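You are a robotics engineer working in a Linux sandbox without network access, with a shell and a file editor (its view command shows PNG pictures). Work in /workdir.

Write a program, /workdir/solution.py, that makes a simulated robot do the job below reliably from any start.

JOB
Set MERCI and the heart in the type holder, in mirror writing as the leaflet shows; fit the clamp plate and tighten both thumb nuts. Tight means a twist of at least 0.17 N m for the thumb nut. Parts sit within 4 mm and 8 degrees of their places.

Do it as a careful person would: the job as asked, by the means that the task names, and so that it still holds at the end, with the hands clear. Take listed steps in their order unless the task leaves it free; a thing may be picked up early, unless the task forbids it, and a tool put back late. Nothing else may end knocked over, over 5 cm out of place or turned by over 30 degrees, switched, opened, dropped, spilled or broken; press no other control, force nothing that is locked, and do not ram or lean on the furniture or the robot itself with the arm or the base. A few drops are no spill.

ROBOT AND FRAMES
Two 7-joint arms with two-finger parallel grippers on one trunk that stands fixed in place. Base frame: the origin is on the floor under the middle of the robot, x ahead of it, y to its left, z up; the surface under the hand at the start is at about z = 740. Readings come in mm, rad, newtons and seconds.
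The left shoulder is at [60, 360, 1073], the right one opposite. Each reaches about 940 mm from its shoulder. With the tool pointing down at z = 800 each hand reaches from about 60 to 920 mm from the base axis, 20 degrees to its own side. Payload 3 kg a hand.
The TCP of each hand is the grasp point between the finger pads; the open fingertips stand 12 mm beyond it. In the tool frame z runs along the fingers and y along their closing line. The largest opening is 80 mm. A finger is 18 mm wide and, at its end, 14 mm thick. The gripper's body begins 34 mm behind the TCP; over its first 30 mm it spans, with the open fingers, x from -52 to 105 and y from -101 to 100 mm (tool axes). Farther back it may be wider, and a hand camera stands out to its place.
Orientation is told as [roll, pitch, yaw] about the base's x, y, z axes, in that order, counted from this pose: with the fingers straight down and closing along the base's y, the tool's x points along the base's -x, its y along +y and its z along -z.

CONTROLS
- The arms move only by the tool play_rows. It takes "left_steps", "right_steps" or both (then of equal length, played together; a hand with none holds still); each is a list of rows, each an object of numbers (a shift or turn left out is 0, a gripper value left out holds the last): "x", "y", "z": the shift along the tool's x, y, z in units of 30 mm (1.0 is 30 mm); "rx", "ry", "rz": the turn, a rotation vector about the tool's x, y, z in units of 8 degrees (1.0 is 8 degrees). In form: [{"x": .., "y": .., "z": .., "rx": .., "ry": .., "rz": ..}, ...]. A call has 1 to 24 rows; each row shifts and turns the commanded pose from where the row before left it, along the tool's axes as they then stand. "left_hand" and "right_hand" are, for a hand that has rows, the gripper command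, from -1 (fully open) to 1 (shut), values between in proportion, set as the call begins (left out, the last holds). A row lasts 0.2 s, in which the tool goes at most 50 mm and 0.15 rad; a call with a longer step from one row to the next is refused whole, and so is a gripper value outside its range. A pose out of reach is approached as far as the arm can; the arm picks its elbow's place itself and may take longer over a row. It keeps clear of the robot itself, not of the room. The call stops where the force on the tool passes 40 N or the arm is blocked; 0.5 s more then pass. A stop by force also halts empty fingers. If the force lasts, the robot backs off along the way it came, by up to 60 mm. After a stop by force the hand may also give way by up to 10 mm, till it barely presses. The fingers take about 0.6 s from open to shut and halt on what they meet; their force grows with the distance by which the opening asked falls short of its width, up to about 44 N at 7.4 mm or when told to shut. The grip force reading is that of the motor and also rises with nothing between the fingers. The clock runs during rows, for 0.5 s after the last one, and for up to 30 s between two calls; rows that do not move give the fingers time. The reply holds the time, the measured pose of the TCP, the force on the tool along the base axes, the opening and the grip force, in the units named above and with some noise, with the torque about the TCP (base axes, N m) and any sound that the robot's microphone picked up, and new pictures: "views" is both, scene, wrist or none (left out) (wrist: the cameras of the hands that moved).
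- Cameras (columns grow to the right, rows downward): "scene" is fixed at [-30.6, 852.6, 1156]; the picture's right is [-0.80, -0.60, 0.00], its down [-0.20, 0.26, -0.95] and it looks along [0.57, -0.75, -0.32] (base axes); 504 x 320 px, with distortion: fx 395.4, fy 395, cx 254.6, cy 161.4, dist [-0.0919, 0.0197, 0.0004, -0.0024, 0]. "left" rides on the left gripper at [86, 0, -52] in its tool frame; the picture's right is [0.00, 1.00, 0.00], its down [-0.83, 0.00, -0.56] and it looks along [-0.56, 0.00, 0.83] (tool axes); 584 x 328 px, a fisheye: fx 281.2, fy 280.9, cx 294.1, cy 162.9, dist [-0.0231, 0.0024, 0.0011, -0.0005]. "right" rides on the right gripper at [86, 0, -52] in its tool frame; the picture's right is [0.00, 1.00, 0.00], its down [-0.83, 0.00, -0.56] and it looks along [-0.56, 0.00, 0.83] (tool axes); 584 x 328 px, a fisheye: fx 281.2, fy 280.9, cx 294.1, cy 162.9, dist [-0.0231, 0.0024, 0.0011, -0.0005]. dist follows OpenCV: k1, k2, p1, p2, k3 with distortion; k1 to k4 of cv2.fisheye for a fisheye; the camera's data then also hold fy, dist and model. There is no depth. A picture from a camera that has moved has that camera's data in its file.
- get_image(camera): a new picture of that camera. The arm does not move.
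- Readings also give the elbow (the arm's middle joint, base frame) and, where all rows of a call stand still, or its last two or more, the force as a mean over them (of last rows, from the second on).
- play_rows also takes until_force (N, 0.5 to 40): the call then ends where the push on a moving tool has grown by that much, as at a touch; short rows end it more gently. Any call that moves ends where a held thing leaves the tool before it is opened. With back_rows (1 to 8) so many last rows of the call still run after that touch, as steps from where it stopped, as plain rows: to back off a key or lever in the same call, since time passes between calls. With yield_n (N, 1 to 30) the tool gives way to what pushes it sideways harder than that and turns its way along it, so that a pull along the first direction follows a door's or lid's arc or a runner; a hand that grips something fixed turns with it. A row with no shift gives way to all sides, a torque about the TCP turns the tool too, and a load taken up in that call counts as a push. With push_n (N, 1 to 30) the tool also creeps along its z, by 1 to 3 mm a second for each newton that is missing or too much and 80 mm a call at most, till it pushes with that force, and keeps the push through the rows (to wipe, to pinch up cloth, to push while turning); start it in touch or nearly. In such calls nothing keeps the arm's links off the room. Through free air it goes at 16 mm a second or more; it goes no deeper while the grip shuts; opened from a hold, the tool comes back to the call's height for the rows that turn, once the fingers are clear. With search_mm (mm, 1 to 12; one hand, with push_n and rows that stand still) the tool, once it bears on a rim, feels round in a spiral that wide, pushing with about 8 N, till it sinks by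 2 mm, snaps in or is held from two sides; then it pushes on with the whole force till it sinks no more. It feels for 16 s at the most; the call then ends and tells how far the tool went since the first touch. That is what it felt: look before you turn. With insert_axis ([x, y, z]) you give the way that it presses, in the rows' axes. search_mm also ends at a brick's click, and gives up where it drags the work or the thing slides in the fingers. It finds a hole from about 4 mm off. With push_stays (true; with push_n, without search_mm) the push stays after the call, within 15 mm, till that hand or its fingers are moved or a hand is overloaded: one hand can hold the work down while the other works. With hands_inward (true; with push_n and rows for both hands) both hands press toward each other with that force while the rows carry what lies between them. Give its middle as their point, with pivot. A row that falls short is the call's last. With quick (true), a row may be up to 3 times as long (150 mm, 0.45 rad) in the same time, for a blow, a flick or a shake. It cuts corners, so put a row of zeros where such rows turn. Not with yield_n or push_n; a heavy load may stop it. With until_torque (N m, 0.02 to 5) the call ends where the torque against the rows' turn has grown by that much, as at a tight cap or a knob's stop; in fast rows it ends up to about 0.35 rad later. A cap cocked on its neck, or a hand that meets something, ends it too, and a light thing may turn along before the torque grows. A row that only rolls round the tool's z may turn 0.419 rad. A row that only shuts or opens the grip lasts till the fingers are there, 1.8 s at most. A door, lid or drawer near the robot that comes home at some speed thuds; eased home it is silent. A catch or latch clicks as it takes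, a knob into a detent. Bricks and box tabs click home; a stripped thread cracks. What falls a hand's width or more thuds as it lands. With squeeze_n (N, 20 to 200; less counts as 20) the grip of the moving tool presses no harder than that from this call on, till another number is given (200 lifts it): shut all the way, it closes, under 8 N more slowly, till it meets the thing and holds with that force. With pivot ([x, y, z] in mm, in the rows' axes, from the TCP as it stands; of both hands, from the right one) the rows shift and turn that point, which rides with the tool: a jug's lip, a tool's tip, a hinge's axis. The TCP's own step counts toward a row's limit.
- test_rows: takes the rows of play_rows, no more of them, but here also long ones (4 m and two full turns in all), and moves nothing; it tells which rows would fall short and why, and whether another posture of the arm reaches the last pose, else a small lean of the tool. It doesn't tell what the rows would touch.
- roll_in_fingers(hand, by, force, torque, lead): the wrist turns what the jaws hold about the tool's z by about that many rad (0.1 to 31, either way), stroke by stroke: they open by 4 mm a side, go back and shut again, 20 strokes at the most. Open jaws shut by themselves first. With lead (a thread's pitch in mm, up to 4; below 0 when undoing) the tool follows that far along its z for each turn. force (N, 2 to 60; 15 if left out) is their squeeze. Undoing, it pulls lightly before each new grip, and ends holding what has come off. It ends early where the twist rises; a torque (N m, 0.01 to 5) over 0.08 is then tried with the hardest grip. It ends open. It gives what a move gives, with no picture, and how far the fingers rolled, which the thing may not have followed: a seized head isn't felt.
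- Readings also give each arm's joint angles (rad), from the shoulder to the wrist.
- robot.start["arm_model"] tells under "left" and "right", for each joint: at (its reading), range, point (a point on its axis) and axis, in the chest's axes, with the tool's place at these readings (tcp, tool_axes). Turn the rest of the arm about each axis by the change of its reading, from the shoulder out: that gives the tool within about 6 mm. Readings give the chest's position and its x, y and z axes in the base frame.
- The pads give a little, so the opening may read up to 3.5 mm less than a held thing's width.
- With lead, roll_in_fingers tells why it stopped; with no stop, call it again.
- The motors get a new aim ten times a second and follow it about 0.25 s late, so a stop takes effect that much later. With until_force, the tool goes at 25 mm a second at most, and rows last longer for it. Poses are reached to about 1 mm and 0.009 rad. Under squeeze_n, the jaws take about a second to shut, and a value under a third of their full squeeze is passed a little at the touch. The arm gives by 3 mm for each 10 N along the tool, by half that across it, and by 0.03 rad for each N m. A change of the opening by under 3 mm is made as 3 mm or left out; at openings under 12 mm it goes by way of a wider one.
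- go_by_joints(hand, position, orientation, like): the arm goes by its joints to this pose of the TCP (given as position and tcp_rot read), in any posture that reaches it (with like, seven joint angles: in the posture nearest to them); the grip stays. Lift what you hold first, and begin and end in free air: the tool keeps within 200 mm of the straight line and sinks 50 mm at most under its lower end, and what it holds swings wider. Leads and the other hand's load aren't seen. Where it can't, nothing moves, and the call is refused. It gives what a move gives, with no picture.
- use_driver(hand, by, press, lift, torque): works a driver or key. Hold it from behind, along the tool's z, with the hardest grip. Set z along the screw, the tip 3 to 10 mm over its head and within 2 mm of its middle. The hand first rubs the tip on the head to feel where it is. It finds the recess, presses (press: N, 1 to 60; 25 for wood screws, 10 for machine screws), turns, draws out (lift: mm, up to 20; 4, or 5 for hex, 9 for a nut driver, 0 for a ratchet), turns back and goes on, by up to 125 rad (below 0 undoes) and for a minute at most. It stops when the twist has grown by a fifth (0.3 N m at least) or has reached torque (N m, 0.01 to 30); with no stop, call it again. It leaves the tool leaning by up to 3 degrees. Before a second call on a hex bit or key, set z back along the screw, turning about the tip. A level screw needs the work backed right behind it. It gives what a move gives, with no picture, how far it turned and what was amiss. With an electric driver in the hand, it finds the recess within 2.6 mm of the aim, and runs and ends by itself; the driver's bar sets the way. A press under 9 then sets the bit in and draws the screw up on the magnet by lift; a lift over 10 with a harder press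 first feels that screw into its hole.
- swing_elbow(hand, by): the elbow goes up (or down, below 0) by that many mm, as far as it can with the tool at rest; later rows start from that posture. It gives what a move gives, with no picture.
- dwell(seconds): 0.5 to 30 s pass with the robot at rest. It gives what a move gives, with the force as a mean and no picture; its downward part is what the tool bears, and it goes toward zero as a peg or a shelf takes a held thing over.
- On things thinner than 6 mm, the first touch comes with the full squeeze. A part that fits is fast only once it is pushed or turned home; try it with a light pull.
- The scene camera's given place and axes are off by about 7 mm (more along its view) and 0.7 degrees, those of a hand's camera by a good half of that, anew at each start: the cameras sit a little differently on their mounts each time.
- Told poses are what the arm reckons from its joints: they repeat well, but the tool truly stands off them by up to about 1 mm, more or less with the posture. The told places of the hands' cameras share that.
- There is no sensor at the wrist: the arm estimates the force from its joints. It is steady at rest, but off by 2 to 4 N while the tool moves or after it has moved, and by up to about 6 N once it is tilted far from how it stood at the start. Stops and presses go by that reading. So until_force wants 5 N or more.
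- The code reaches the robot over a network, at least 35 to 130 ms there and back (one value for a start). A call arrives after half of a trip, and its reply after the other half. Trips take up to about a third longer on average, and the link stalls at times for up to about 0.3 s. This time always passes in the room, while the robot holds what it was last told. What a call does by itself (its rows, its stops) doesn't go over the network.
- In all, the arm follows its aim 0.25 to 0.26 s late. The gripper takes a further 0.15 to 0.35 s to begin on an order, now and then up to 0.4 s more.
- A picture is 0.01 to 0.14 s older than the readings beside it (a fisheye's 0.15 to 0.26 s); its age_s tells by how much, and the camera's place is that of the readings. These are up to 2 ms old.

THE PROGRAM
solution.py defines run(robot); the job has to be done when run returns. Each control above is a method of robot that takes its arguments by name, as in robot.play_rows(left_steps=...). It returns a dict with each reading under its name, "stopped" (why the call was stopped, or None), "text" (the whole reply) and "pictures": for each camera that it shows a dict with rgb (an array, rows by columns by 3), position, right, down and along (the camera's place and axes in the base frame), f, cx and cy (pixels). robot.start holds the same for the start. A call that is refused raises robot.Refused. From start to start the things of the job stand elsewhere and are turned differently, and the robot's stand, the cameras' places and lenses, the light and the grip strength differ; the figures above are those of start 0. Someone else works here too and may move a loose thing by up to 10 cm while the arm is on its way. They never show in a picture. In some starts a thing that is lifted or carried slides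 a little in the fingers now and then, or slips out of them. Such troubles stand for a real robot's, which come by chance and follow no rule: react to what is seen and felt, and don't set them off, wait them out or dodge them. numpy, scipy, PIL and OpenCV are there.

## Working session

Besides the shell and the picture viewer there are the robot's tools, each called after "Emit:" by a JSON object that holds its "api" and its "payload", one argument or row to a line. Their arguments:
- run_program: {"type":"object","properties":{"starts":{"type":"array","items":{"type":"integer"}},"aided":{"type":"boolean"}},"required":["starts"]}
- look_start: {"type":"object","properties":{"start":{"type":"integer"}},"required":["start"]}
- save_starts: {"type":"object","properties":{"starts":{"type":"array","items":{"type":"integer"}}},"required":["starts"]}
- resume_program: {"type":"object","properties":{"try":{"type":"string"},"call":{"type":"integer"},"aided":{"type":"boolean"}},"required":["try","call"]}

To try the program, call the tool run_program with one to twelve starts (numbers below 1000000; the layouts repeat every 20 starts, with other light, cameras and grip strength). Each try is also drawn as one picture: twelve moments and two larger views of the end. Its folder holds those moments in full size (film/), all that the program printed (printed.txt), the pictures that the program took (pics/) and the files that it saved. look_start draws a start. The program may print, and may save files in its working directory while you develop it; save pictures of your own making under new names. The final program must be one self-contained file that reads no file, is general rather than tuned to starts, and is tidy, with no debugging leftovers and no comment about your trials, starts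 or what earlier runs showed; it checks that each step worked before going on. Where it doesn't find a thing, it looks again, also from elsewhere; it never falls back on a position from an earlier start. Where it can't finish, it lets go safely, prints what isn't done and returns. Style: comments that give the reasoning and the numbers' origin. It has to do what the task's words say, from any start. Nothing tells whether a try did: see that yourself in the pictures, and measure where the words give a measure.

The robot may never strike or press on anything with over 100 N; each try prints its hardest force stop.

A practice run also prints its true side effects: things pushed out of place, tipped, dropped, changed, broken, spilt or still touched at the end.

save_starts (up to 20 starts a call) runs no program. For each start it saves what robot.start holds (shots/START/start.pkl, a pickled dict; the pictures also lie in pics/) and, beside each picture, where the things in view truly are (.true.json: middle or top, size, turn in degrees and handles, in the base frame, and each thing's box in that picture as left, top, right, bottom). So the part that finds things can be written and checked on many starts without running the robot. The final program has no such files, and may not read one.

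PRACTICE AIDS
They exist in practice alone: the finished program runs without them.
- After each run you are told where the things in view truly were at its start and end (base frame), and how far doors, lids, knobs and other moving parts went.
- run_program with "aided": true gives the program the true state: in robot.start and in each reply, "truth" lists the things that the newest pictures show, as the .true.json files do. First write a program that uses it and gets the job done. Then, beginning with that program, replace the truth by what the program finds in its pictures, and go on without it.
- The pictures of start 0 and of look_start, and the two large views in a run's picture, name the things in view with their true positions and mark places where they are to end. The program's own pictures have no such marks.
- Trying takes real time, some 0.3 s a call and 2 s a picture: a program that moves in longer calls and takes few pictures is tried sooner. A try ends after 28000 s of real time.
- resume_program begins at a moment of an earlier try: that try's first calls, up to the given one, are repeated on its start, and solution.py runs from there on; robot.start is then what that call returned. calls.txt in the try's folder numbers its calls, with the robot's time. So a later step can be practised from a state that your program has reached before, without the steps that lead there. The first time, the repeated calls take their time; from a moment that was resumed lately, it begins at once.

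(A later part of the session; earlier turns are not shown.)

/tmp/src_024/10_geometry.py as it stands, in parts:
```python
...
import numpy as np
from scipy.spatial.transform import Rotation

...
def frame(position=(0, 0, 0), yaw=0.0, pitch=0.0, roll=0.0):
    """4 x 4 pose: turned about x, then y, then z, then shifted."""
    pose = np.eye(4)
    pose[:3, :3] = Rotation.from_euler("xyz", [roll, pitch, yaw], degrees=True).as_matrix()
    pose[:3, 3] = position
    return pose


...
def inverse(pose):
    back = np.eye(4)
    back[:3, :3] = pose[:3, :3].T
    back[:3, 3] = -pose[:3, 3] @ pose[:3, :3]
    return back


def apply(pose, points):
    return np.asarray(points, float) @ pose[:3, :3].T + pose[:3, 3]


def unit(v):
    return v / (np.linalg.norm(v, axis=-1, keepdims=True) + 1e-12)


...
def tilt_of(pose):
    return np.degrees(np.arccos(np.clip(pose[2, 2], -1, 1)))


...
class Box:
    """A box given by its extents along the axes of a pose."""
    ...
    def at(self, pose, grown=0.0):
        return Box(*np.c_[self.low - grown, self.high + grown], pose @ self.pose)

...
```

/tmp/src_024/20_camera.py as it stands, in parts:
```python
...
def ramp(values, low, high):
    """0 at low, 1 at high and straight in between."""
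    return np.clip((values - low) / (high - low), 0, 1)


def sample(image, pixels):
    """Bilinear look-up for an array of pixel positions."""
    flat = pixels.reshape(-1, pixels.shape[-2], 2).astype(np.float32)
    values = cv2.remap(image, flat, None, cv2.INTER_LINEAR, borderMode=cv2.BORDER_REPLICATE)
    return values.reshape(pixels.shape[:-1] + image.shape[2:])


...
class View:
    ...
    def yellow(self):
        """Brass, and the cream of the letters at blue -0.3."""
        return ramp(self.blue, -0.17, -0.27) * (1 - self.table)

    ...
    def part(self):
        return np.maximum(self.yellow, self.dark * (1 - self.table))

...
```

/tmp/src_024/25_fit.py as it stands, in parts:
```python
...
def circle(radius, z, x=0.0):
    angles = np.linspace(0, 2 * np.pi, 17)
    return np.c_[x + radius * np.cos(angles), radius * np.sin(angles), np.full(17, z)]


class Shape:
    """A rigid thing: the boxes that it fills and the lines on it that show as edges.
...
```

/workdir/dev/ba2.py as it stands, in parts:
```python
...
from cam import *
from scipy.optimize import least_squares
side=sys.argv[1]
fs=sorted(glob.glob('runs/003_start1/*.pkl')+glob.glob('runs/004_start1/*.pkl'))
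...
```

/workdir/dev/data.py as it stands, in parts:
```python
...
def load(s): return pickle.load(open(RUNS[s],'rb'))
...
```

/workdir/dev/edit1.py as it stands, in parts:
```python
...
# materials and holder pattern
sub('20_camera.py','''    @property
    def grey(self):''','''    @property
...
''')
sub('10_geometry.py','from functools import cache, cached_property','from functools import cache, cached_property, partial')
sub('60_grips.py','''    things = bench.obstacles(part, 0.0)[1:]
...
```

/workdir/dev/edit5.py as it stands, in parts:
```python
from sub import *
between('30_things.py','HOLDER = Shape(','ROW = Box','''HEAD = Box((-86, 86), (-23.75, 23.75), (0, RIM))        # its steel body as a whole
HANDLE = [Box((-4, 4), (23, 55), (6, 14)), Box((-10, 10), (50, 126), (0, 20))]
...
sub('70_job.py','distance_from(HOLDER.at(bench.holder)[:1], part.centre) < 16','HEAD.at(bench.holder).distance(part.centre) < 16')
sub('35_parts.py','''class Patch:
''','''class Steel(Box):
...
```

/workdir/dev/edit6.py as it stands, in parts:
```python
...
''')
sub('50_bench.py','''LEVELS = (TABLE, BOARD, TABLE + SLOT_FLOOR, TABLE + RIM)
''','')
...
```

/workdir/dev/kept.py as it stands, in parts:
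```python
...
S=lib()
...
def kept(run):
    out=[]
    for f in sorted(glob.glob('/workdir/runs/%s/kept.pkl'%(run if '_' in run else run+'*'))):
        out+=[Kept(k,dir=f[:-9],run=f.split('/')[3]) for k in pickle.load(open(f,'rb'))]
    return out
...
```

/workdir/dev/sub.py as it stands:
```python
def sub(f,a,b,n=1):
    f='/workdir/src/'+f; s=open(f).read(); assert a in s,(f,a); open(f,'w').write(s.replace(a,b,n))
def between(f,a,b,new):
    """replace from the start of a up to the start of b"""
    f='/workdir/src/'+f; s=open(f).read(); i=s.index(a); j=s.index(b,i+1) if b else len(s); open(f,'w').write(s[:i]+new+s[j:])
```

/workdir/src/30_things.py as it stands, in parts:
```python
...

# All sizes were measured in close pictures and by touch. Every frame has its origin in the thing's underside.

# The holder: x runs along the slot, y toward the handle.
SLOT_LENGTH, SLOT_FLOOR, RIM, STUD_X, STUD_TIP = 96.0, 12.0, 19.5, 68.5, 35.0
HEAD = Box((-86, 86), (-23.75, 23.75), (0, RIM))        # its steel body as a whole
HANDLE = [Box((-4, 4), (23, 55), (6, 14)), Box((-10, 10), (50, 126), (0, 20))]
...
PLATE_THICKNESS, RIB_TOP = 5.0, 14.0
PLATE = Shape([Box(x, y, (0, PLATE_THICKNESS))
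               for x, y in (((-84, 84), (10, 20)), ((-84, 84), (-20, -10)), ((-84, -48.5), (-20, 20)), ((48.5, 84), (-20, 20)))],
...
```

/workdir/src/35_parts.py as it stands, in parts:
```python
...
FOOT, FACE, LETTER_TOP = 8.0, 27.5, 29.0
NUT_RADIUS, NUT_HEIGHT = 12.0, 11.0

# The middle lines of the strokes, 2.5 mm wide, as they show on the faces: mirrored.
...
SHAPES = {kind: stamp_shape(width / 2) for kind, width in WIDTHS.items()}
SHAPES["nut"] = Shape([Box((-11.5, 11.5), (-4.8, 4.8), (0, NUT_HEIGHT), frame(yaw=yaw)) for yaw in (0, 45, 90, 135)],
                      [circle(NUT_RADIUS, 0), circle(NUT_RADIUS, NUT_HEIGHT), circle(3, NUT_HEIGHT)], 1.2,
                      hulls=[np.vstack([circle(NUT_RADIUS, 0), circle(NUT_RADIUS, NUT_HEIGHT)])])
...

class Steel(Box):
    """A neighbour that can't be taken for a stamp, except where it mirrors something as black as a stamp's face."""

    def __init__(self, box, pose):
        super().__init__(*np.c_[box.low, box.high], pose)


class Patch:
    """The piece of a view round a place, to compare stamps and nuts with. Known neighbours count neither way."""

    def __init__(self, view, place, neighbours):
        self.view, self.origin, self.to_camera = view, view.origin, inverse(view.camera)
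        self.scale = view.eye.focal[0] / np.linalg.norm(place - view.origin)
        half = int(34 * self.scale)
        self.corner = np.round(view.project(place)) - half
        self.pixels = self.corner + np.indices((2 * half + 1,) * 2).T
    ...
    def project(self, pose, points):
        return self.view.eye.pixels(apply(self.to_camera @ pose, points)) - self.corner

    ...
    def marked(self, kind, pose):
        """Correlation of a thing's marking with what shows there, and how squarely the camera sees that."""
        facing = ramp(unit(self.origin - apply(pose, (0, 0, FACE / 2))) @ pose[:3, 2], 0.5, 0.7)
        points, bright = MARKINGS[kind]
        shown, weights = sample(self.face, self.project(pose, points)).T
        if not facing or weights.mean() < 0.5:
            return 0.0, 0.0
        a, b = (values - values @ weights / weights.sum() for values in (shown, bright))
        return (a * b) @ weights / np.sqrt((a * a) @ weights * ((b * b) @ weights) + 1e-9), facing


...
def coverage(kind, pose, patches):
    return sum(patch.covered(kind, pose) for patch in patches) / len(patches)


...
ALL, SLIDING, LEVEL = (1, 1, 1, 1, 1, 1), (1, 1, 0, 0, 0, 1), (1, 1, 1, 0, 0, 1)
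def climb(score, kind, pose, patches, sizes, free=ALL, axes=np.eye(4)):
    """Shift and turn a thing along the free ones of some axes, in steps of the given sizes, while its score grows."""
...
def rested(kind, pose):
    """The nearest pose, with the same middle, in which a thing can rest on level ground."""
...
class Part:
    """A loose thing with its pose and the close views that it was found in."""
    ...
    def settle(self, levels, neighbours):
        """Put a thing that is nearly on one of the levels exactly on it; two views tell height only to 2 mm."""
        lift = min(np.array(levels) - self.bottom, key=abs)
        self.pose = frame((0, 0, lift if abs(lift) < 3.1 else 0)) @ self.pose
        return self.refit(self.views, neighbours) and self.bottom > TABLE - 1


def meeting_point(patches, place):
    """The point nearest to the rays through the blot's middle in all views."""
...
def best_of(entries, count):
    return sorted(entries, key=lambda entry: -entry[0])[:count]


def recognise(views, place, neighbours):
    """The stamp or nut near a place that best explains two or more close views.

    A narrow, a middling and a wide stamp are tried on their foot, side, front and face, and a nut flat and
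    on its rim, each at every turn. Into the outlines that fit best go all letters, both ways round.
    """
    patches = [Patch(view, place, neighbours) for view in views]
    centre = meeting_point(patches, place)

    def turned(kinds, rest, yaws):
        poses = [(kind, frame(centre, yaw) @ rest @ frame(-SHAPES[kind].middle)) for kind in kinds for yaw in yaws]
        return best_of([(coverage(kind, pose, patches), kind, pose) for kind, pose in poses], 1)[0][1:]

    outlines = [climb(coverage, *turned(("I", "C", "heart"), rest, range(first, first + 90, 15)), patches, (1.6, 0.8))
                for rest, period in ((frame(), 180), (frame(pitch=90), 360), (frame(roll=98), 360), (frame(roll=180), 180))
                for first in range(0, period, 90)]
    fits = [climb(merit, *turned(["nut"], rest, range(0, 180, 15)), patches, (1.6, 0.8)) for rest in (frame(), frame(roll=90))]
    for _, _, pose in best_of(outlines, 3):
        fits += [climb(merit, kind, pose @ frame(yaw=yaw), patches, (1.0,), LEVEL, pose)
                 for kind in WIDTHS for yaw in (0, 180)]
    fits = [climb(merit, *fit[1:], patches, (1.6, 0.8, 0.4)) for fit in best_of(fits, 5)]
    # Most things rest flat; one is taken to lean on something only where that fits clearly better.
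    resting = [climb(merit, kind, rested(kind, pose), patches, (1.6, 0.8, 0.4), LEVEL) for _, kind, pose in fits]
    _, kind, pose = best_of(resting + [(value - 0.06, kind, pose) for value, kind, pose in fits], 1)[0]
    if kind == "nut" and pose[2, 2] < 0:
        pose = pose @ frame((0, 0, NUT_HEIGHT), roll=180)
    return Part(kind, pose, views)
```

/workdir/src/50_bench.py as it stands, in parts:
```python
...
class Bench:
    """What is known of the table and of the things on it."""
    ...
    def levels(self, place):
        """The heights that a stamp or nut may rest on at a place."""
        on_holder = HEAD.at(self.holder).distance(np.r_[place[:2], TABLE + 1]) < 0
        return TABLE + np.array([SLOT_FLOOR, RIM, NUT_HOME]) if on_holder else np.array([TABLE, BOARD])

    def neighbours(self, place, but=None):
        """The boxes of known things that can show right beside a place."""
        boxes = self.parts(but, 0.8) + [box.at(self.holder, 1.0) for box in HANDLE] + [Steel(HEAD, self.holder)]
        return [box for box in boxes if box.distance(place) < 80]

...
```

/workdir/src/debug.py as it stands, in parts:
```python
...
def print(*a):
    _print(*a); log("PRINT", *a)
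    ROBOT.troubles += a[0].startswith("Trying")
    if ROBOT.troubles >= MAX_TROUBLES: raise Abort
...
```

```bash
cd /workdir && cp -r src /tmp/src_026 && cat > dev/edit7.py <<'E'
from sub import *
sub('20_camera.py','''        """Brass, and the cream of the letters at blue -0.3."""
        return ramp(self.blue, -0.17, -0.27) * (1 - self.table)''','''        """Brass, and the cream of the letters at blue -0.3. In shadow the boards come near that, too."""
        return ramp(self.blue + 0.3 * ramp(self.light, -0.1, -1.1), -0.15, -0.22) * (1 - self.table)''')
sub('20_camera.py','self.dark * (1 - self.table))','self.dark ** 2 * (1 - self.table))')
sub('10_geometry.py','return Box(*np.c_[self.low - grown','return type(self)(*np.c_[self.low - grown')
sub('30_things.py','''# The holder: x runs''','''class Steel(Box):
    """A piece that can't be taken for a stamp, except where it is as black as a stamp's face."""


# The holder: x runs''')
sub('30_things.py','''has its origin in the thing's underside.

''','''has its origin in the thing's underside.


''')
sub('30_things.py','HEAD = Box((-86, 86), (-23.75, 23.75), (0, RIM))        # its steel body as a whole','HEAD = Steel((-86, 86), (-23.75, 23.75), (0, RIM))      # its body as a whole')
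sub('30_things.py','PLATE = Shape([Box(x, y,','PLATE = Shape([Steel(x, y,')
between('35_parts.py','class Steel(Box):','class Patch:','')
sub('50_bench.py','+ [Steel(HEAD, self.holder)]','+ [HEAD.at(self.holder)]')
sub('35_parts.py','NUT_RADIUS, NUT_HEIGHT = 12.0, 11.0','NUT_RADIUS, NUT_HEIGHT = 12.0, 11.0\nNUT_FLIP = frame((0, 0, NUT_HEIGHT), roll=180)')
sub('35_parts.py','''        facing = ramp(unit(self.origin - apply(pose, (0, 0, FACE / 2)))''','''        if kind == "nut" and apply(inverse(pose), self.origin)[2] < 0:
            pose = pose @ NUT_FLIP
        facing = ramp(unit(self.origin - apply(pose, (0, 0, FACE / 2)))''')
between('35_parts.py','def recognise(',None,'''def hole_radius(pose, view):
    """The radius of the hole in a nut's face: that of a circle fitted to the strongest edges round its axis."""
    ways, radii = circle(1, 0)[1:], np.arange(1.0, 6.01, 0.1)
    rows, middle = np.c_[ways[:, :2], np.ones(len(ways))], np.array([0, 0, NUT_HEIGHT])
    for _ in range(3):
        tones = sample(view.tones, view.project(apply(pose, middle + ways[:, None] * radii[:, None])))
        edges = radii[3:-3][np.argmax(np.linalg.norm(tones[:, 6:] - tones[:, :-6], axis=-1), 1)]
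        x, y, radius = least_squares(lambda fit: rows @ fit - edges, (0, 0, np.median(edges)), loss="cauchy", f_scale=0.3).x
        middle += (x, y, 0)
    return radius


def oriented(pose, views):
    """A nut's pose with z out of its top. It takes the thread only one way up, and its hole tells which.

    That shows a radius of 2.9 mm in the top and of 3.6 mm in the underside.
    """
    def top_shows(face):
        return sum(3.25 - hole_radius(face, view) for view in views if unit(apply(inverse(face), view.origin))[2] > 0.5) \\
            + 0.01 * face[2, 2]

    return max(pose, pose @ NUT_FLIP, key=top_shows)


def recognise(views, place, neighbours):
    """The stamp or nut near a place that best explains two or more close views.

    A narrow, a middling and a wide stamp are tried on their foot, side, front and face and leaning, and a nut
    flat and on its rim, each at every turn. Into the outlines that fit best go all letters, both ways round.
    """
    patches = [Patch(view, place, neighbours) for view in views]
    centre = meeting_point(patches, place)

    def turned(kinds, rest, yaws):
        poses = [(kind, frame(centre, yaw) @ rest @ frame(-SHAPES[kind].middle)) for kind in kinds for yaw in yaws]
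        return best_of([(coverage(kind, pose, patches), kind, pose) for kind, pose in poses], 1)[0][1:]

    rests = [(frame(roll=angle), 180) for angle in (0, 180)]
    rests += [(frame(pitch=angle), 360) for angle in (45, 90)] + [(frame(roll=angle), 360) for angle in (50, 98)]
    outlines = [climb(coverage, *turned(("I", "C", "heart"), rest, range(first, first + 90, 15)), patches, (1.6, 0.8))
                for rest, period in rests for first in range(0, period, 90)]
    fits = [climb(merit, *turned(["nut"], frame(roll=angle), range(0, 360, 15)), patches, (1.6, 0.8)) for angle in (0, 40, 90)]
    for _, _, pose in best_of(outlines, 5):
        fits += [climb(merit, kind, pose @ frame(yaw=yaw), patches, (1.0,), LEVEL, pose)
                 for kind in WIDTHS for yaw in (0, 180)]
    fits = [climb(merit, *fit[1:], patches, (1.6, 0.8, 0.4)) for fit in best_of(fits, 8)]
    # Most things rest flat; one is taken to lean on something only where that fits clearly better.
    resting = [climb(merit, kind, rested(kind, pose), patches, (1.6, 0.8, 0.4), LEVEL) for _, kind, pose in fits]
    _, kind, pose = best_of(resting + [(value - 0.06, kind, pose) for value, kind, pose in fits], 1)[0]
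    return Part(kind, oriented(pose, views) if kind == "nut" else pose, views)
''')
sub('10_geometry.py','from scipy.spatial','from scipy.optimize import least_squares\nfrom scipy.spatial')
sub('35_parts.py','circle(3, NUT_HEIGHT)], 1.2','circle(3, NUT_HEIGHT), circle(3.6, 0)], 1.2')
E
cd dev && python3 edit7.py && cat > t50.py <<'E'
# re-recognise kept examine cases against the truth: t50.py out.pkl part nparts [runs]
from mock import *
def boxes(k):
    out=[]
    for l,h,p in k['boxes']:
        size=np.array(h)-np.array(l)
        out.append((S.Steel if abs(size[2]-6.6)<0.01 or size[0]>170 else S.Box)(*np.c_[l,h],p))
    return out
def truth_near(k,c):
    T=[t for v in k['V'] for t in (v.truth or []) if ('stamp' in t['name'] or 'nut' in t['name'])]
    T=[t for t in T if np.hypot(*(np.array(t['centre'])-c)[:2])<16]
    return min(T,key=lambda t:np.linalg.norm(t['centre']-c)) if T else None
def case(k,V,holder):
    spot=k['ref'][:3,3]; nb=boxes(k); t0=time.time()
    p=S.recognise(V,spot,nb); B=S.Bench.__new__(S.Bench); B.holder=holder
    f=p.settle(B.levels(p.centre),nb)
    return p,f,time.time()-t0
if __name__=='__main__':
  rows=[]; i=0
  for run in sys.argv[4:]:
    for k in kept(run):
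        if k['tag']=='holder': holder=k['ref']
        if k['tag']!='examine': continue
        i+=1
        if i%int(sys.argv[3])!=int(sys.argv[2]): continue
        V=k['V']; k['V']=V; p,f,dt=case(k,V,holder); t=truth_near(k,k['ref'][:3,3]); old=S.Part(k['kind'],k['pose']); del k['V']
        rows.append(dict(run=k['run'],n=k['n'],nv=len(V),kind=p.kind,f=f,lik=p.likeness,mk=p.marked,c=p.centre,tilt=S.tilt_of(p.pose),t=t,dt=dt,old=(old.kind,old.centre,S.tilt_of(old.pose))))
  pickle.dump(rows,open(sys.argv[1],'wb'))
E
cat > t51.py <<'E'
import pickle,sys,numpy as np
np.set_printoptions(suppress=True,precision=1)
R=sorted([r for f in sys.argv[1:] for r in pickle.load(open(f,'rb'))],key=lambda r:(r['run'],r['n']))
print(len(R),'time %.1f'%np.mean([r['dt'] for r in R]))
def show(tag,r):
    t=r['t']; print(tag,r['run'],r['n'],r['nv'],r['kind'],r['f'],'%.2f %.2f tilt %.0f'%(r['lik'],r['mk'],r['tilt']),'|',*((t['name'],'tilt %.0f'%t['tilt'],r['c']-t['centre']) if t else ()),'| old',r['old'][0],'%.0f'%r['old'][2])
for r in R:
    t=r['t']
    if t:
        ok=r['f'] and (r['kind'] in t['name'].split() or r['kind']!='nut' and r['mk']<0.65 and t['tilt']>30 and 'stamp' in t['name']) and abs(r['tilt']-t['tilt'])<12 and np.linalg.norm(r['c']-t['centre'])<4
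        if not ok: show('BAD',r)
    elif r['lik']+0.3*max(0,r['mk'])>0.72: show('false',r)
E
export OMP_NUM_THREADS=1 OPENBLAS_NUM_THREADS=1; (time python3 t50.py /tmp/r0.pkl 0 2 026 025 & python3 t50.py /tmp/r1.pkl 1 2 026 025; wait) 2>&1 | tail -5; python3 t51.py /tmp/r0.pkl /tmp/r1.pkl
```

```text
real	5m52.218s
user	5m48.838s
sys	0m0.341s
394 time 1.8
BAD 025_start10 45 2 I True 0.79 0.83 tilt 0 | letter i stamp tilt 0 [-0.1  0.4 -0.2] | old I 0
BAD 025_start10 49 2 C True 0.79 0.91 tilt 0 | letter c stamp tilt 0 [-0.2  0.3 -0.2] | old C 0
BAD 025_start10 53 2 M True 0.79 0.85 tilt 0 | letter m stamp tilt 0 [-0.7  0.6 -0.2] | old M 0
BAD 025_start10 61 4 L True 0.75 0.81 tilt 0 | letter l stamp tilt 0 [-0.3  0.1 -0.2] | old L 0
BAD 025_start10 65 2 E True 0.81 0.92 tilt 0 | letter e stamp tilt 0 [-0.6  0.  -0.2] | old E 0
BAD 025_start10 69 2 A True 0.78 0.87 tilt 0 | letter a stamp tilt 0 [-0.7 -0.1 -0.2] | old A 0
BAD 025_start10 78 2 R True 0.75 0.86 tilt 0 | letter r stamp tilt 0 [-0.2  0.1 -0.2] | old R 0
BAD 025_start10 136 2 M True 0.83 0.85 tilt 0 | letter m stamp tilt 0 [ 0.3  0.1 -1.2] | old M 0
BAD 025_start10 248 2 C True 0.76 0.76 tilt 0 | letter c stamp tilt 0 [ 0.2  0.6 -0.2] | old C 0
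BAD 025_start10 321 4 I True 0.56 0.95 tilt 23 | letter i stamp tilt 0 [-5.9 -2.1  1. ] | old I 23
BAD 025_start10 368 4 I True 0.70 0.81 tilt 0 | letter i stamp tilt 0 [-0.7  0.1 -0.2] | old I 12
BAD 025_start10 427 4 I True 0.59 0.91 tilt 0 | letter i stamp tilt 0 [-0.6  0.6 -0.2] | old I 0
BAD 025_start10 605 2 nut False 0.00 0.70 tilt 0 | thumb nut tilt 0 [-0.5  0.6 -0. ] | old heart 53
BAD 025_start12 42 2 R True 0.81 0.78 tilt 0 | letter r stamp tilt 0 [-0.2 -0.7 -0.2] | old R 0
BAD 025_start12 48 2 L True 0.73 0.87 tilt 0 | letter l stamp tilt 0 [-0.4 -0.8 -0.2] | old L 0
BAD 025_start12 55 2 M True 0.72 0.94 tilt 0 | letter m stamp tilt 0 [ 0.6  0.4 -0.2] | old M 0
BAD 025_start12 65 2 I True 0.61 0.96 tilt 11 | letter i stamp tilt 0 [1.3 0.2 1.8] | old I 0
BAD 025_start12 69 2 C True 0.75 0.87 tilt 0 | letter c stamp tilt 0 [-0.7  0.5 -0.2] | old C 0
BAD 025_start12 77 4 A True 0.78 0.81 tilt 0 | letter a stamp tilt 0 [-0.5 -0.1 -0.2] | old A 0
BAD 025_start12 100 2 E True 0.80 0.88 tilt 0 | letter e stamp tilt 0 [-0.2 -0.6 -0.2] | old E 0
BAD 025_start12 161 4 M True 0.74 0.93 tilt 0 | letter m stamp tilt 0 [-0.4 -0.3 -1.2] | old M 0
BAD 025_start12 224 4 M True 0.67 0.86 tilt 0 | letter m stamp tilt 0 [-0.   0.  -1.2] | old M 0
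BAD 025_start12 304 4 E True 0.80 0.80 tilt 0 | letter e stamp tilt 0 [-0.2  0.4 -0.2] | old E 0
BAD 025_start12 355 2 E True 0.79 0.85 tilt 0 | letter e stamp tilt 0 [-0.6 -0.3 -0.2] | old E 0
BAD 025_start12 404 2 E True 0.78 0.86 tilt 0 | letter e stamp tilt 0 [-0.  -0.5 -0.2] | old E 0
BAD 025_start12 479 4 R True 0.85 0.73 tilt 90 | letter r stamp tilt 90 [-0.9 -0.8  0. ] | old R 90
BAD 025_start12 501 4 R True 0.87 0.85 tilt 90 | letter r stamp tilt 90 [-1.  -1.7  0. ] | old R 90
BAD 025_start12 518 2 R True 0.73 0.84 tilt 0 | letter r stamp tilt 0 [-0.9  0.1 -1.2] | old R 0
BAD 025_start12 573 4 R True 0.86 0.70 tilt 90 | letter r stamp tilt 90 [-1.  -0.5  0. ] | old R 90
BAD 025_start12 631 4 R True 0.85 0.69 tilt 90 | letter r stamp tilt 90 [-1.   0.3  0. ] | old R 90
BAD 025_start12 654 4 R True 0.87 0.81 tilt 90 | letter r stamp tilt 90 [-1.1 -1.2  0. ] | old R 90
BAD 025_start12 673 2 R True 0.79 0.83 tilt 0 | letter r stamp tilt 0 [-1.   0.3 -1.2] | old R 0
BAD 025_start13 42 2 I True 0.81 0.79 tilt 0 | letter i stamp tilt 0 [ 0.6 -0.5 -0.2] | old I 0
BAD 025_start13 46 2 E True 0.80 0.77 tilt 0 | letter e stamp tilt 0 [ 0.9 -0.5 -0.2] | old E 0
BAD 025_start13 54 2 L True 0.74 0.86 tilt 0 | letter l stamp tilt 0 [-0.2 -0.9 -0.2] | old L 0
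BAD 025_start13 58 2 M True 0.79 0.87 tilt 0 | letter m stamp tilt 0 [ 0.   0.2 -0.2] | old M 0
BAD 025_start13 75 4 A True 0.86 0.78 tilt 0 | letter a stamp tilt 0 [ 0.1 -0.  -0.2] | old A 12
BAD 025_start13 79 2 R True 0.78 0.90 tilt 0 | letter r stamp tilt 0 [-0.4  0.2 -0.2] | old R 0
BAD 025_start13 84 2 C True 0.83 0.88 tilt 0 | letter c stamp tilt 0 [ 0.4  0.1 -0.2] | old C 0
BAD 025_start13 134 2 M True 0.80 0.86 tilt 0 | letter m stamp tilt 0 [-0.5  0.1 -1.2] | old M 0
BAD 025_start13 217 4 E True 0.86 0.70 tilt 90 | letter e stamp tilt 90 [-0.1  0.8  0. ] | old E 90
BAD 025_start13 243 4 E True 0.88 0.74 tilt 90 | letter e stamp tilt 90 [-0.5  0.8  0. ] | old E 90
BAD 025_start13 260 2 E True 0.79 0.81 tilt 0 | letter e stamp tilt 0 [ 0.5  0.6 -1.2] | old E 0
BAD 025_start13 477 2 C True 0.82 0.78 tilt 0 | letter c stamp tilt 0 [ 0.4 -0.  -1.2] | old C 0
BAD 025_start13 661 2 A False 0.00 0.57 tilt 0 | thumb nut tilt 0 [ -1.9  24.5 -10.2] | old L 33
BAD 025_start14 46 2 M True 0.82 0.88 tilt 0 | letter m stamp tilt 0 [ 0.3 -0.3 -0.2] | old M 0
BAD 025_start14 50 2 I True 0.76 0.85 tilt 0 | letter i stamp tilt 0 [-0.4  0.3 -0.2] | old I 0
BAD 025_start14 54 2 L True 0.78 0.79 tilt 0 | letter l stamp tilt 0 [ 0.1  0.4 -0.2] | old L 0
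BAD 025_start14 59 2 R True 0.84 0.86 tilt 0 | letter r stamp tilt 0 [ 1.1  0.7 -0.2] | old R 0
BAD 025_start14 72 2 A True 0.83 0.80 tilt 0 | letter a stamp tilt 0 [ 0.6 -0.  -0.2] | old A 0
BAD 025_start14 79 2 E True 0.89 0.92 tilt 0 | letter e stamp tilt 0 [ 0.5  0.3 -0.2] | old E 0
BAD 025_start14 83 2 C True 0.82 0.65 tilt 0 | letter c stamp tilt 0 [ 0.4  0.3 -0.2] | old C 0
BAD 025_start14 134 2 M True 0.81 0.90 tilt 0 | letter m stamp tilt 0 [ 0.5 -0.2 -1.2] | old M 0
BAD 025_start18 46 2 I True 0.75 0.81 tilt 0 | letter i stamp tilt 0 [ 0.5 -0.1 -0.2] | old I 0
BAD 025_start18 50 2 M True 0.77 0.88 tilt 0 | letter m stamp tilt 0 [-0.2  0.1 -0.2] | old M 0
BAD 025_start18 58 2 R True 0.74 0.78 tilt 0 | letter r stamp tilt 0 [ 0.8 -0.1 -0.2] | old R 0
BAD 025_start18 70 4 E True 0.73 0.77 tilt 0 | letter e stamp tilt 0 [-0.1  0.3 -0.2] | old E 0
BAD 025_start18 74 2 L True 0.68 0.84 tilt 0 | letter l stamp tilt 0 [-0.6 -0.1 -0.2] | old L 0
BAD 025_start18 78 2 A True 0.73 0.80 tilt 0 | letter a stamp tilt 0 [-0.1 -0.2 -0.2] | old A 0
BAD 025_start18 82 2 C True 0.80 0.70 tilt 0 | letter c stamp tilt 0 [ 0.4  0.6 -0.2] | old C 0
BAD 025_start18 151 2 M True 0.75 0.85 tilt 0 | letter m stamp tilt 0 [ 0.8  0.4 -1.2] | old M 0
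BAD 025_start18 206 2 M True 0.83 0.90 tilt 0 | letter m stamp tilt 0 [ 0.2 -0.1 -1.2] | old M 0
BAD 025_start18 294 2 R True 0.80 0.93 tilt 0 | letter r stamp tilt 0 [-0.2  0.7 -1.2] | old R 0
BAD 025_start18 373 4 R True 0.84 0.86 tilt 90 | letter r stamp tilt 90 [ 0.2 -1.   0. ] | old R 90
BAD 025_start18 432 4 R True 0.84 0.71 tilt 90 | letter r stamp tilt 90 [-0.4 -1.   0. ] | old R 90
BAD 025_start18 459 4 R True 0.86 0.85 tilt 90 | letter r stamp tilt 90 [-0.8 -1.2  0. ] | old R 90
BAD 025_start18 482 2 R True 0.71 0.84 tilt 0 | letter r stamp tilt 0 [ 0.3  0.1 -1.2] | old R 0
BAD 025_start18 559 4 C True 0.73 0.79 tilt 0 | letter c stamp tilt 0 [-0.1  0.1 -0.7] | old C 6
BAD 025_start2 42 2 C True 0.69 0.84 tilt 0 | letter c stamp tilt 0 [ 0.5 -0.3 -0.2] | old C 0
BAD 025_start2 46 2 L True 0.65 0.84 tilt 0 | letter l stamp tilt 0 [-0.  -0.5 -0.2] | old L 0
BAD 025_start2 50 2 R True 0.62 0.85 tilt 0 | letter r stamp tilt 0 [-0.1  0.2 -0.2] | old R 0
BAD 025_start2 54 2 E True 0.67 0.72 tilt 0 | letter e stamp tilt 0 [-0.7  0.6 -0.2] | old E 0
BAD 025_start2 62 2 I True 0.64 0.86 tilt 0 | letter i stamp tilt 0 [ 0.3 -0.3 -0.2] | old I 0
BAD 025_start2 66 2 A True 0.71 0.75 tilt 0 | letter a stamp tilt 0 [ 0.2 -0.  -0.2] | old A 0
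BAD 025_start2 80 2 M True 0.84 0.83 tilt 0 | letter m stamp tilt 0 [ 0.3  0.3 -0.2] | old M 0
BAD 025_start4 42 2 I True 0.75 0.80 tilt 0 | letter i stamp tilt 0 [-0.5 -0.  -0.2] | old I 0
BAD 025_start4 46 2 E True 0.87 0.92 tilt 0 | letter e stamp tilt 0 [ 0.2 -0.5 -0.2] | old E 0
BAD 025_start4 54 2 R True 0.83 0.88 tilt 0 | letter r stamp tilt 0 [-0.5 -0.5 -0.2] | old R 0
BAD 025_start4 77 2 C True 0.82 0.86 tilt 0 | letter c stamp tilt 0 [-0.3 -0.4 -0.2] | old C 0
BAD 025_start4 85 4 L True 0.82 0.84 tilt 0 | letter l stamp tilt 0 [ 0.1 -0.4 -0.2] | old L 13
BAD 025_start4 93 4 A True 0.84 0.83 tilt 0 | letter a stamp tilt 0 [-0.2  0.1 -0.2] | old A 11
BAD 025_start4 144 2 M True 0.86 0.88 tilt 0 | letter m stamp tilt 0 [-0.3  0.2 -1.2] | old M 0
BAD 025_start4 214 2 E True 0.79 0.93 tilt 0 | letter e stamp tilt 0 [ 0.3 -0.  -1.2] | old E 0
BAD 025_start4 521 2 L False 0.15 0.66 tilt 59 | thumb nut tilt 0 [ 4.7  1.1 -9.8] | old heart 0
BAD 025_start4 580 2 L False 0.00 0.54 tilt 0 | thumb nut tilt 0 [ -2.1   4.  -17.5] | old L 98
BAD 025_start4 629 2 L False 0.00 0.65 tilt 57 | thumb nut tilt 0 [ 4.9  0.3 -9.7] | old L 98
BAD 025_start4 667 2 L False 0.00 0.65 tilt 59 | thumb nut tilt 0 [ 4.7  1.2 -9.8] | old heart 0
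BAD 025_start4 705 2 heart False 0.10 0.73 tilt 46 | thumb nut tilt 0 [ -0.1   2.6 -11.1] | old L 90
BAD 025_start4 743 2 nut False 0.00 0.51 tilt 0 | thumb nut tilt 0 [ -0.    0.4 -11. ] | old L 90
BAD 025_start4 781 2 L False 0.00 0.66 tilt 58 | thumb nut tilt 0 [  3.6   1.1 -10.2] | old heart 0
BAD 025_start9 54 4 C True 0.77 0.80 tilt 0 | letter c stamp tilt 0 [-0.3 -0.3 -0.2] | old C 0
BAD 025_start9 58 2 I True 0.75 0.72 tilt 0 | letter i stamp tilt 0 [-0.   0.2 -0.2] | old I 0
BAD 025_start9 62 2 L True 0.79 0.87 tilt 0 | letter l stamp tilt 0 [ 0.2 -0.2 -0.2] | old L 0
BAD 025_start9 70 2 A True 0.80 0.84 tilt 0 | letter a stamp tilt 0 [-0.4  0.1 -0.2] | old A 0
BAD 025_start9 74 2 E True 0.87 0.93 tilt 0 | letter e stamp tilt 0 [ 0.4  0.1 -0.2] | old E 0
BAD 025_start9 78 2 R True 0.76 0.89 tilt 0 | letter r stamp tilt 0 [-1.   0.  -0.2] | old R 0
BAD 025_start9 86 2 M True 0.77 0.92 tilt 0 | letter m stamp tilt 0 [-0.1 -0.4 -0.2] | old M 0
BAD 025_start9 155 4 M True 0.77 0.94 tilt 83 | letter m stamp tilt 90 [-0.4 -0.5 -2.2] | old M 82
BAD 025_start9 189 2 M True 0.84 0.90 tilt 0 | letter m stamp tilt 0 [-0.2  0.1 -1.2] | old M 0
BAD 025_start9 273 2 E True 0.86 0.93 tilt 0 | letter e stamp tilt 0 [ 0.2  0.9 -0.2] | old E 0
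BAD 025_start9 333 4 C False 0.77 0.00 tilt 88 | letter e stamp tilt 93 [ 0.4 -0.1 -3.5] | old A 83
BAD 025_start9 387 4 E True 0.68 0.75 tilt 88 | letter e stamp tilt 93 [ 0.3 -0.7 -0. ] | old E 88
BAD 025_start9 430 2 heart False 0.57 0.00 tilt 180 | letter e stamp tilt 93 [ 26.9   2.4 -17.6] | old heart 90
false 025_start9 434 2 L True 0.72 0.51 tilt 90 | | old heart 0
BAD 026_start23 50 2 C True 0.81 0.90 tilt 0 | letter c stamp tilt 0 [ 0.4 -0.2 -0.2] | old C 0
BAD 026_start23 54 2 I True 0.74 0.88 tilt 0 | letter i stamp tilt 0 [ 0.7  0.5 -0.2] | old I 0
BAD 026_start23 58 2 L True 0.75 0.83 tilt 0 | letter l stamp tilt 0 [-0.  -0.5 -0.2] | old L 0
BAD 026_start23 75 4 A True 0.81 0.77 tilt 0 | letter a stamp tilt 0 [ 0.3  0.7 -0.2] | old A 0
BAD 026_start23 79 2 R True 0.84 0.86 tilt 0 | letter r stamp tilt 0 [ 0.2  0.3 -0.2] | old R 0
BAD 026_start23 83 2 M True 0.83 0.87 tilt 0 | letter m stamp tilt 0 [-0.4  0.7 -0.2] | old M 0
BAD 026_start23 87 2 E True 0.85 0.89 tilt 0 | letter e stamp tilt 0 [-0.7  1.  -0.2] | old E 0
BAD 026_start23 145 4 M True 0.86 0.83 tilt 90 | letter m stamp tilt 90 [ 0.4 -0.1  0.5] | old M 90
BAD 026_start23 164 2 M True 0.83 0.87 tilt 0 | letter m stamp tilt 0 [-0.2  0.2 -1.2] | old M 0
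false 026_start23 249 2 I False 0.61 0.53 tilt 25 | | old R 65
BAD 026_start23 369 2 L True 0.79 0.83 tilt 0 | letter l stamp tilt 0 [-0.1  0.7 -1.2] | old L 0
false 026_start23 441 4 nut True 0.55 0.86 tilt 55 | | old heart 60
false 026_start23 452 4 heart False 0.62 0.64 tilt 46 | | old heart 98
false 026_start23 483 4 heart False 0.58 0.50 tilt 71 | | old heart 77
BAD 026_start23 542 2 C True 0.82 0.89 tilt 0 | letter c stamp tilt 0 [ 0.4  0.4 -1.2] | old C 0
BAD 026_start23 546 2 I True 0.73 0.84 tilt 0 | letter i stamp tilt 0 [ 0.1 -0.4 -1.2] | old I 0
BAD 026_start23 570 4 A True 0.83 0.79 tilt 0 | letter a stamp tilt 0 [ 0.4  0.7 -0.2] | old A 0
BAD 026_start23 581 4 R True 0.82 0.77 tilt 0 | letter r stamp tilt 0 [-0.3  0.3 -0.2] | old R 0
BAD 026_start23 603 2 E True 0.87 0.86 tilt 0 | letter e stamp tilt 0 [-0.6 -0.3 -1.2] | old E 0
BAD 026_start23 664 4 E True 0.84 -0.02 tilt 98 | letter e stamp tilt 73 [-1.2  0.1 -3.9] | old heart 34
BAD 026_start23 681 2 L True 0.74 0.88 tilt 0 | letter l stamp tilt 0 [ 0.   1.4 -1.2] | old L 0
false 026_start23 717 4 nut False 0.59 0.68 tilt 180 | | old heart 98
false 026_start23 737 4 heart False 0.62 0.65 tilt 47 | | old heart 125
BAD 026_start23 813 4 E True 0.81 -0.06 tilt 98 | letter e stamp tilt 73 [-1.4  0.2 -3.9] | old heart 13
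false 026_start23 820 2 heart False 0.64 0.60 tilt 0 | | old heart 0
false 026_start23 828 4 heart False 0.63 0.69 tilt 47 | | old heart 55
false 026_start23 839 4 L True 0.69 0.68 tilt 71 | | old heart 150
false 026_start23 861 4 heart False 0.62 0.64 tilt 47 | | old heart 98
BAD 026_start24 42 2 E True 0.81 0.89 tilt 0 | letter e stamp tilt 0 [ 0.9 -0.4 -0.2] | old E 0
BAD 026_start24 46 2 I True 0.77 0.84 tilt 0 | letter i stamp tilt 0 [ 0.   0.  -0.2] | old I 0
BAD 026_start24 54 2 R True 0.82 0.85 tilt 0 | letter r stamp tilt 0 [-0.4  0.  -0.2] | old R 0
BAD 026_start24 78 2 C True 0.83 0.82 tilt 0 | letter c stamp tilt 0 [-0.8 -0.  -0.2] | old C 0
BAD 026_start24 82 2 L True 0.80 0.84 tilt 0 | letter l stamp tilt 0 [-0.6  0.1 -0.2] | old L 0
BAD 026_start24 86 2 A True 0.78 0.82 tilt 0 | letter a stamp tilt 0 [-0.7  0.1 -0.2] | old A 0
BAD 026_start24 90 2 M True 0.84 0.83 tilt 0 | letter m stamp tilt 0 [-0.6 -0.6 -0.2] | old M 0
BAD 026_start24 155 2 E True 0.82 0.93 tilt 0 | letter e stamp tilt 0 [-0.1  0.1 -1.2] | old E 0
BAD 026_start24 246 4 C True 0.69 0.78 tilt 0 | letter c stamp tilt 0 [-0.2 -0.  -0.7] | old C 0
BAD 026_start24 264 2 C True 0.82 0.87 tilt 0 | letter c stamp tilt 0 [ 0.4  0.3 -1.2] | old C 0
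BAD 026_start24 325 4 C True 0.83 0.83 tilt 0 | letter c stamp tilt 0 [-0.   0.2 -1.2] | old C 0
false 026_start24 868 4 nut True 0.61 0.67 tilt 56 | | old nut 0
false 026_start24 889 4 heart False 0.59 0.49 tilt 69 | | old heart 56
BAD 026_start24 971 4 L True 0.78 0.74 tilt 0 | letter l stamp tilt 0 [ 0.  -0.3 -0.2] | old L 9
BAD 026_start24 981 4 A True 0.85 0.77 tilt 0 | letter a stamp tilt 0 [-0.7  0.3 -0.2] | old A 0
false 026_start24 1004 4 L True 0.66 0.60 tilt 75 | | old C 74
false 026_start24 1016 4 heart False 0.56 0.71 tilt 0 | | old heart 0
false 026_start24 1045 4 heart False 0.55 0.65 tilt 38 | | old heart 38
false 026_start24 1108 4 nut False 0.58 0.61 tilt 26 | | old nut 21
false 026_start24 1119 4 L True 0.68 0.64 tilt 71 | | old C 75
false 026_start24 1160 4 heart False 0.55 0.65 tilt 38 | | old heart 40
BAD 026_start25 46 2 R True 0.79 0.83 tilt 0 | letter r stamp tilt 0 [ 0.2  0.4 -0.2] | old R 0
BAD 026_start25 54 4 E True 0.74 0.87 tilt 18 | letter e stamp tilt 18 [ 0.2 -0.9  0. ] | old E 18
BAD 026_start25 62 4 L True 0.70 0.77 tilt 0 | letter l stamp tilt 0 [-0.1 -0.1 -0.2] | old L 0
BAD 026_start25 74 4 A True 0.72 0.68 tilt 0 | letter a stamp tilt 0 [ 0.5  0.5 -0.2] | old A 0
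BAD 026_start25 80 2 C True 0.81 0.69 tilt 0 | letter c stamp tilt 0 [-0.1 -0.9 -0.2] | old C 0
BAD 026_start25 92 2 M True 0.80 0.85 tilt 0 | letter m stamp tilt 0 [-0.4 -0.4 -0.2] | old M 0
BAD 026_start25 96 2 I True 0.73 0.85 tilt 0 | letter i stamp tilt 0 [ 0.9 -0.3 -0.2] | old I 0
BAD 026_start25 174 4 E True 0.79 0.84 tilt 90 | letter e stamp tilt 90 [ 1.1  0.5 -0.5] | old E 90
BAD 026_start25 227 4 E True 0.86 0.68 tilt 90 | letter e stamp tilt 90 [0.7 1.6 0. ] | old E 90
BAD 026_start25 283 4 E True 0.85 0.84 tilt 90 | letter e stamp tilt 90 [1.2 1.8 0. ] | old E 90
BAD 026_start25 342 4 E False 0.79 0.72 tilt 83 | letter e stamp tilt 90 [ 0.8 -0.7 -1.3] | old L 90
BAD 026_start25 361 2 E True 0.82 0.89 tilt 0 | letter e stamp tilt 0 [ 0.3  0.2 -1.2] | old E 0
BAD 026_start25 465 2 I True 0.75 0.76 tilt 0 | letter i stamp tilt 0 [ 0.2 -0.1 -0.2] | old I 0
BAD 026_start25 525 4 I True 0.67 0.82 tilt 0 | letter i stamp tilt 0 [-0.7 -0.3 -0.2] | old I 0
false 026_start25 740 2 nut True 0.89 0.88 tilt 180 | | old nut 0
BAD 026_start28 42 2 R True 0.81 0.87 tilt 0 | letter r stamp tilt 0 [ 0.  -0.7 -0.2] | old R 0
BAD 026_start28 50 2 C True 0.80 0.73 tilt 0 | letter c stamp tilt 0 [ 1.1 -0.5 -0.2] | old C 0
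BAD 026_start28 54 2 L True 0.73 0.86 tilt 0 | letter l stamp tilt 0 [ 0.4 -0.2 -0.2] | old L 0
BAD 026_start28 58 2 I True 0.77 0.85 tilt 0 | letter i stamp tilt 0 [-0.  -0.5 -0.2] | old I 0
BAD 026_start28 66 2 M True 0.76 0.84 tilt 0 | letter m stamp tilt 0 [ 0.8  0.4 -0.2] | old M 0
BAD 026_start28 78 2 A True 0.78 0.82 tilt 0 | letter a stamp tilt 0 [-0.1 -0.1 -0.2] | old A 0
BAD 026_start28 82 2 E True 0.77 0.88 tilt 0 | letter e stamp tilt 0 [-0.1 -0.4 -0.2] | old E 0
BAD 026_start28 187 2 C True 0.79 0.79 tilt 0 | letter c stamp tilt 0 [-0.1 -0.3 -1.2] | old C 0
false 026_start28 191 2 R False 0.76 0.18 tilt 0 | | old L 26
BAD 026_start28 248 2 C True 0.81 0.85 tilt 0 | letter c stamp tilt 0 [-0.6 -0.5 -1.2] | old C 0
false 026_start28 252 2 L False 0.73 0.52 tilt 28 | | old A 98
BAD 026_start28 304 2 C True 0.80 0.81 tilt 0 | letter c stamp tilt 0 [-0.3  0.3 -1.2] | old C 0
false 026_start28 310 2 L False 0.60 0.45 tilt 16 | | old L 77
BAD 026_start29 54 4 C True 0.72 0.77 tilt 0 | letter c stamp tilt 0 [ 0.3  0.3 -0.2] | old C 0
BAD 026_start29 58 2 I True 0.72 0.75 tilt 0 | letter i stamp tilt 0 [ 0.  -0.7 -0.2] | old I 0
BAD 026_start29 67 4 L True 0.69 0.82 tilt 0 | letter l stamp tilt 0 [ 0.1 -0.1 -0.2] | old L 13
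BAD 026_start29 75 4 A True 0.79 0.79 tilt 0 | letter a stamp tilt 0 [-0.4  0.2 -0.2] | old A 13
BAD 026_start29 80 2 R True 0.76 0.86 tilt 0 | letter r stamp tilt 0 [ 0.4 -0.1 -0.2] | old R 0
BAD 026_start29 84 2 E True 0.81 0.91 tilt 0 | letter e stamp tilt 0 [ 0.6 -0.3 -0.2] | old E 0
BAD 026_start29 92 2 M True 0.81 0.87 tilt 0 | letter m stamp tilt 0 [ 0.  -0.8 -0.2] | old M 0
BAD 026_start29 151 2 M True 0.80 0.80 tilt 0 | letter m stamp tilt 0 [ 0.4  0.1 -1.2] | old M 0
BAD 026_start29 246 4 R True 0.77 0.90 tilt 19 | letter r stamp tilt 20 [ 1.  -0.3 -0. ] | old R 19
BAD 026_start29 291 2 C True 0.84 0.79 tilt 0 | letter c stamp tilt 0 [-0.  -0.6 -1.2] | old C 0
false 026_start29 637 2 C False 0.60 0.43 tilt 0 | | old heart 0
false 026_start29 649 4 L True 0.69 0.52 tilt 90 | | old heart 37
false 026_start29 657 4 heart False 0.62 0.52 tilt 98 | | old heart 34
BAD 026_start29 732 4 L True 0.75 0.80 tilt 0 | letter l stamp tilt 0 [ 0.2 -0.3 -0.2] | old L 13
BAD 026_start29 740 4 A True 0.80 0.79 tilt 0 | letter a stamp tilt 0 [-0.2  0.3 -0.2] | old A 0
false 026_start29 782 2 C False 0.55 0.57 tilt 18 | | old heart 0
false 026_start29 794 4 L True 0.66 0.57 tilt 90 | | old heart 79
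BAD 026_start31 50 2 I True 0.84 0.80 tilt 0 | letter i stamp tilt 0 [-1.1 -0.1 -0.2] | old I 0
BAD 026_start31 58 4 L True 0.81 0.78 tilt 0 | letter l stamp tilt 0 [-0.5 -0.3 -0.2] | old L 7
BAD 026_start31 62 2 E True 0.89 0.73 tilt 0 | letter e stamp tilt 0 [-1.2  0.6 -0.2] | old E 0
BAD 026_start31 77 2 C True 0.81 0.84 tilt 0 | letter c stamp tilt 0 [ 0.4  0.1 -0.2] | old C 0
BAD 026_start31 81 2 A True 0.82 0.88 tilt 0 | letter a stamp tilt 0 [ 0.8 -0.6 -0.2] | old A 0
BAD 026_start31 85 2 R True 0.79 0.85 tilt 0 | letter r stamp tilt 0 [ 0.2  0.5 -0.2] | old R 0
BAD 026_start31 89 2 M True 0.78 0.90 tilt 0 | letter m stamp tilt 0 [ 0.4  0.4 -0.2] | old M 0
BAD 026_start31 165 4 E True 0.85 0.69 tilt 0 | letter e stamp tilt 0 [-0.6 -0.3 -0.2] | old E 10
BAD 026_start31 222 4 E True 0.87 0.72 tilt 0 | letter e stamp tilt 0 [-1.1  0.1 -0.2] | old E 0
BAD 026_start31 296 2 R True 0.85 0.77 tilt 0 | letter r stamp tilt 0 [-0.4  0.1 -1.2] | old R 0
BAD 026_start31 371 4 L True 0.73 0.45 tilt 94 | letter c stamp tilt 81 [-1.9  1.8  3.5] | old R 98
BAD 026_start31 418 4 E True 0.77 0.34 tilt 98 | letter c stamp tilt 81 [ 0.9 -1.2 -0.7] | old E 75
BAD 026_start31 468 4 R True 0.83 0.27 tilt 98 | letter c stamp tilt 81 [-0.1  0.9 -1.6] | old R 98
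BAD 026_start31 529 4 C True 0.85 0.73 tilt 98 | letter c stamp tilt 99 [ 0.5 -0.4  0.1] | old C 98
BAD 026_start31 551 2 C True 0.82 0.77 tilt 0 | letter c stamp tilt 0 [-1.3  0.3 -1.2] | old C 0
BAD 026_start35 46 2 C True 0.81 0.75 tilt 0 | letter c stamp tilt 0 [-0.5  0.8 -0.2] | old C 0
BAD 026_start35 54 2 L True 0.72 0.96 tilt 9 | letter l stamp tilt 0 [-2.8  0.2 -4.5] | old L 0
BAD 026_start35 65 2 M True 0.81 0.90 tilt 0 | letter m stamp tilt 0 [-0.   1.3 -0.2] | old M 0
BAD 026_start35 69 2 E True 0.81 0.90 tilt 0 | letter e stamp tilt 0 [-0.9  0.3 -0.2] | old E 0
BAD 026_start35 81 4 A True 0.81 0.79 tilt 0 | letter a stamp tilt 0 [-0.1  0.1 -0.2] | old A 0
BAD 026_start35 85 2 R True 0.78 0.91 tilt 0 | letter r stamp tilt 0 [ 0.  -0.2 -0.2] | old R 0
BAD 026_start35 91 2 I True 0.78 0.81 tilt 0 | letter i stamp tilt 0 [ 0.1  0.6 -0.2] | old I 0
BAD 026_start35 140 2 M True 0.77 0.89 tilt 0 | letter m stamp tilt 0 [ 0.8  0.5 -1.2] | old M 0
false 026_start35 144 2 L False 0.69 0.50 tilt 47 | | old E 0
BAD 026_start35 196 2 M True 0.82 0.80 tilt 0 | letter m stamp tilt 0 [-0.2  1.  -1.2] | old M 0
BAD 026_start35 253 4 M True 0.85 0.98 tilt 73 | letter m stamp tilt 73 [ 0.7 -0.1  0.4] | old M 72
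BAD 026_start35 279 2 M True 0.79 0.87 tilt 0 | letter m stamp tilt 0 [-0.8  0.2 -1.2] | old M 0
BAD 026_start35 352 4 E True 0.84 0.96 tilt 76 | letter e stamp tilt 76 [ 0.4 -0.3  0. ] | old E 75
BAD 026_start35 412 4 E True 0.84 0.66 tilt 90 | letter e stamp tilt 90 [-1.4  1.6  0. ] | old E 90
BAD 026_start35 435 4 E True 0.85 0.74 tilt 90 | letter e stamp tilt 90 [ 0.1 -1.2  0. ] | old E 90
BAD 026_start35 454 2 E True 0.83 0.84 tilt 0 | letter e stamp tilt 0 [-0.3  0.8 -1.2] | old E 0
BAD 026_start35 535 2 R True 0.81 0.93 tilt 0 | letter r stamp tilt 0 [ 0.2 -0.1 -0.2] | old R 0
false 026_start35 542 2 L False 0.72 0.49 tilt 57 | | old nut 49
BAD 026_start39 46 2 R True 0.82 0.92 tilt 0 | letter r stamp tilt 0 [-0.2 -0.6 -0.2] | old R 0
BAD 026_start39 52 2 I True 0.74 0.85 tilt 0 | letter i stamp tilt 0 [-0.5  0.  -0.2] | old I 0
BAD 026_start39 57 2 L True 0.72 0.80 tilt 0 | letter l stamp tilt 0 [-0.7  0.2 -0.2] | old L 0
BAD 026_start39 61 2 C True 0.81 0.84 tilt 0 | letter c stamp tilt 0 [-0.3 -0.6 -0.2] | old C 0
BAD 026_start39 69 2 E True 0.86 0.79 tilt 0 | letter e stamp tilt 0 [ 0.2 -0.9 -0.2] | old E 0
BAD 026_start39 78 4 A True 0.84 0.79 tilt 0 | letter a stamp tilt 0 [-0.9 -0.8 -0.2] | old A 0
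BAD 026_start39 86 2 M True 0.82 0.90 tilt 0 | letter m stamp tilt 0 [ 0.1 -0.5 -0.2] | old M 0
BAD 026_start39 145 2 M True 0.81 0.78 tilt 0 | letter m stamp tilt 0 [-0.   0.5 -0.2] | old M 0
BAD 026_start39 238 4 R True 0.83 0.85 tilt 95 | letter r stamp tilt 96 [ 0.2 -0.4 -0.1] | old R 94
BAD 026_start39 301 4 R True 0.88 0.88 tilt 90 | letter r stamp tilt 90 [ 0.6 -0.6  0. ] | old R 90
BAD 026_start39 363 4 R True 0.85 0.85 tilt 90 | letter r stamp tilt 90 [ 0.3 -0.3  0. ] | old R 90
BAD 026_start39 387 4 R True 0.71 0.88 tilt 90 | letter r stamp tilt 90 [ 0.1 -0.3  0. ] | old R 90
BAD 026_start39 405 2 R True 0.79 0.87 tilt 0 | letter r stamp tilt 0 [ 0.   0.6 -1.2] | old R 0
BAD 026_start39 455 2 R True 0.83 0.87 tilt 0 | letter r stamp tilt 0 [-0.5  0.2 -1.2] | old R 0
BAD 026_start39 512 2 R True 0.84 0.92 tilt 0 | letter r stamp tilt 0 [ 0.2  0.2 -1.2] | old R 0
```

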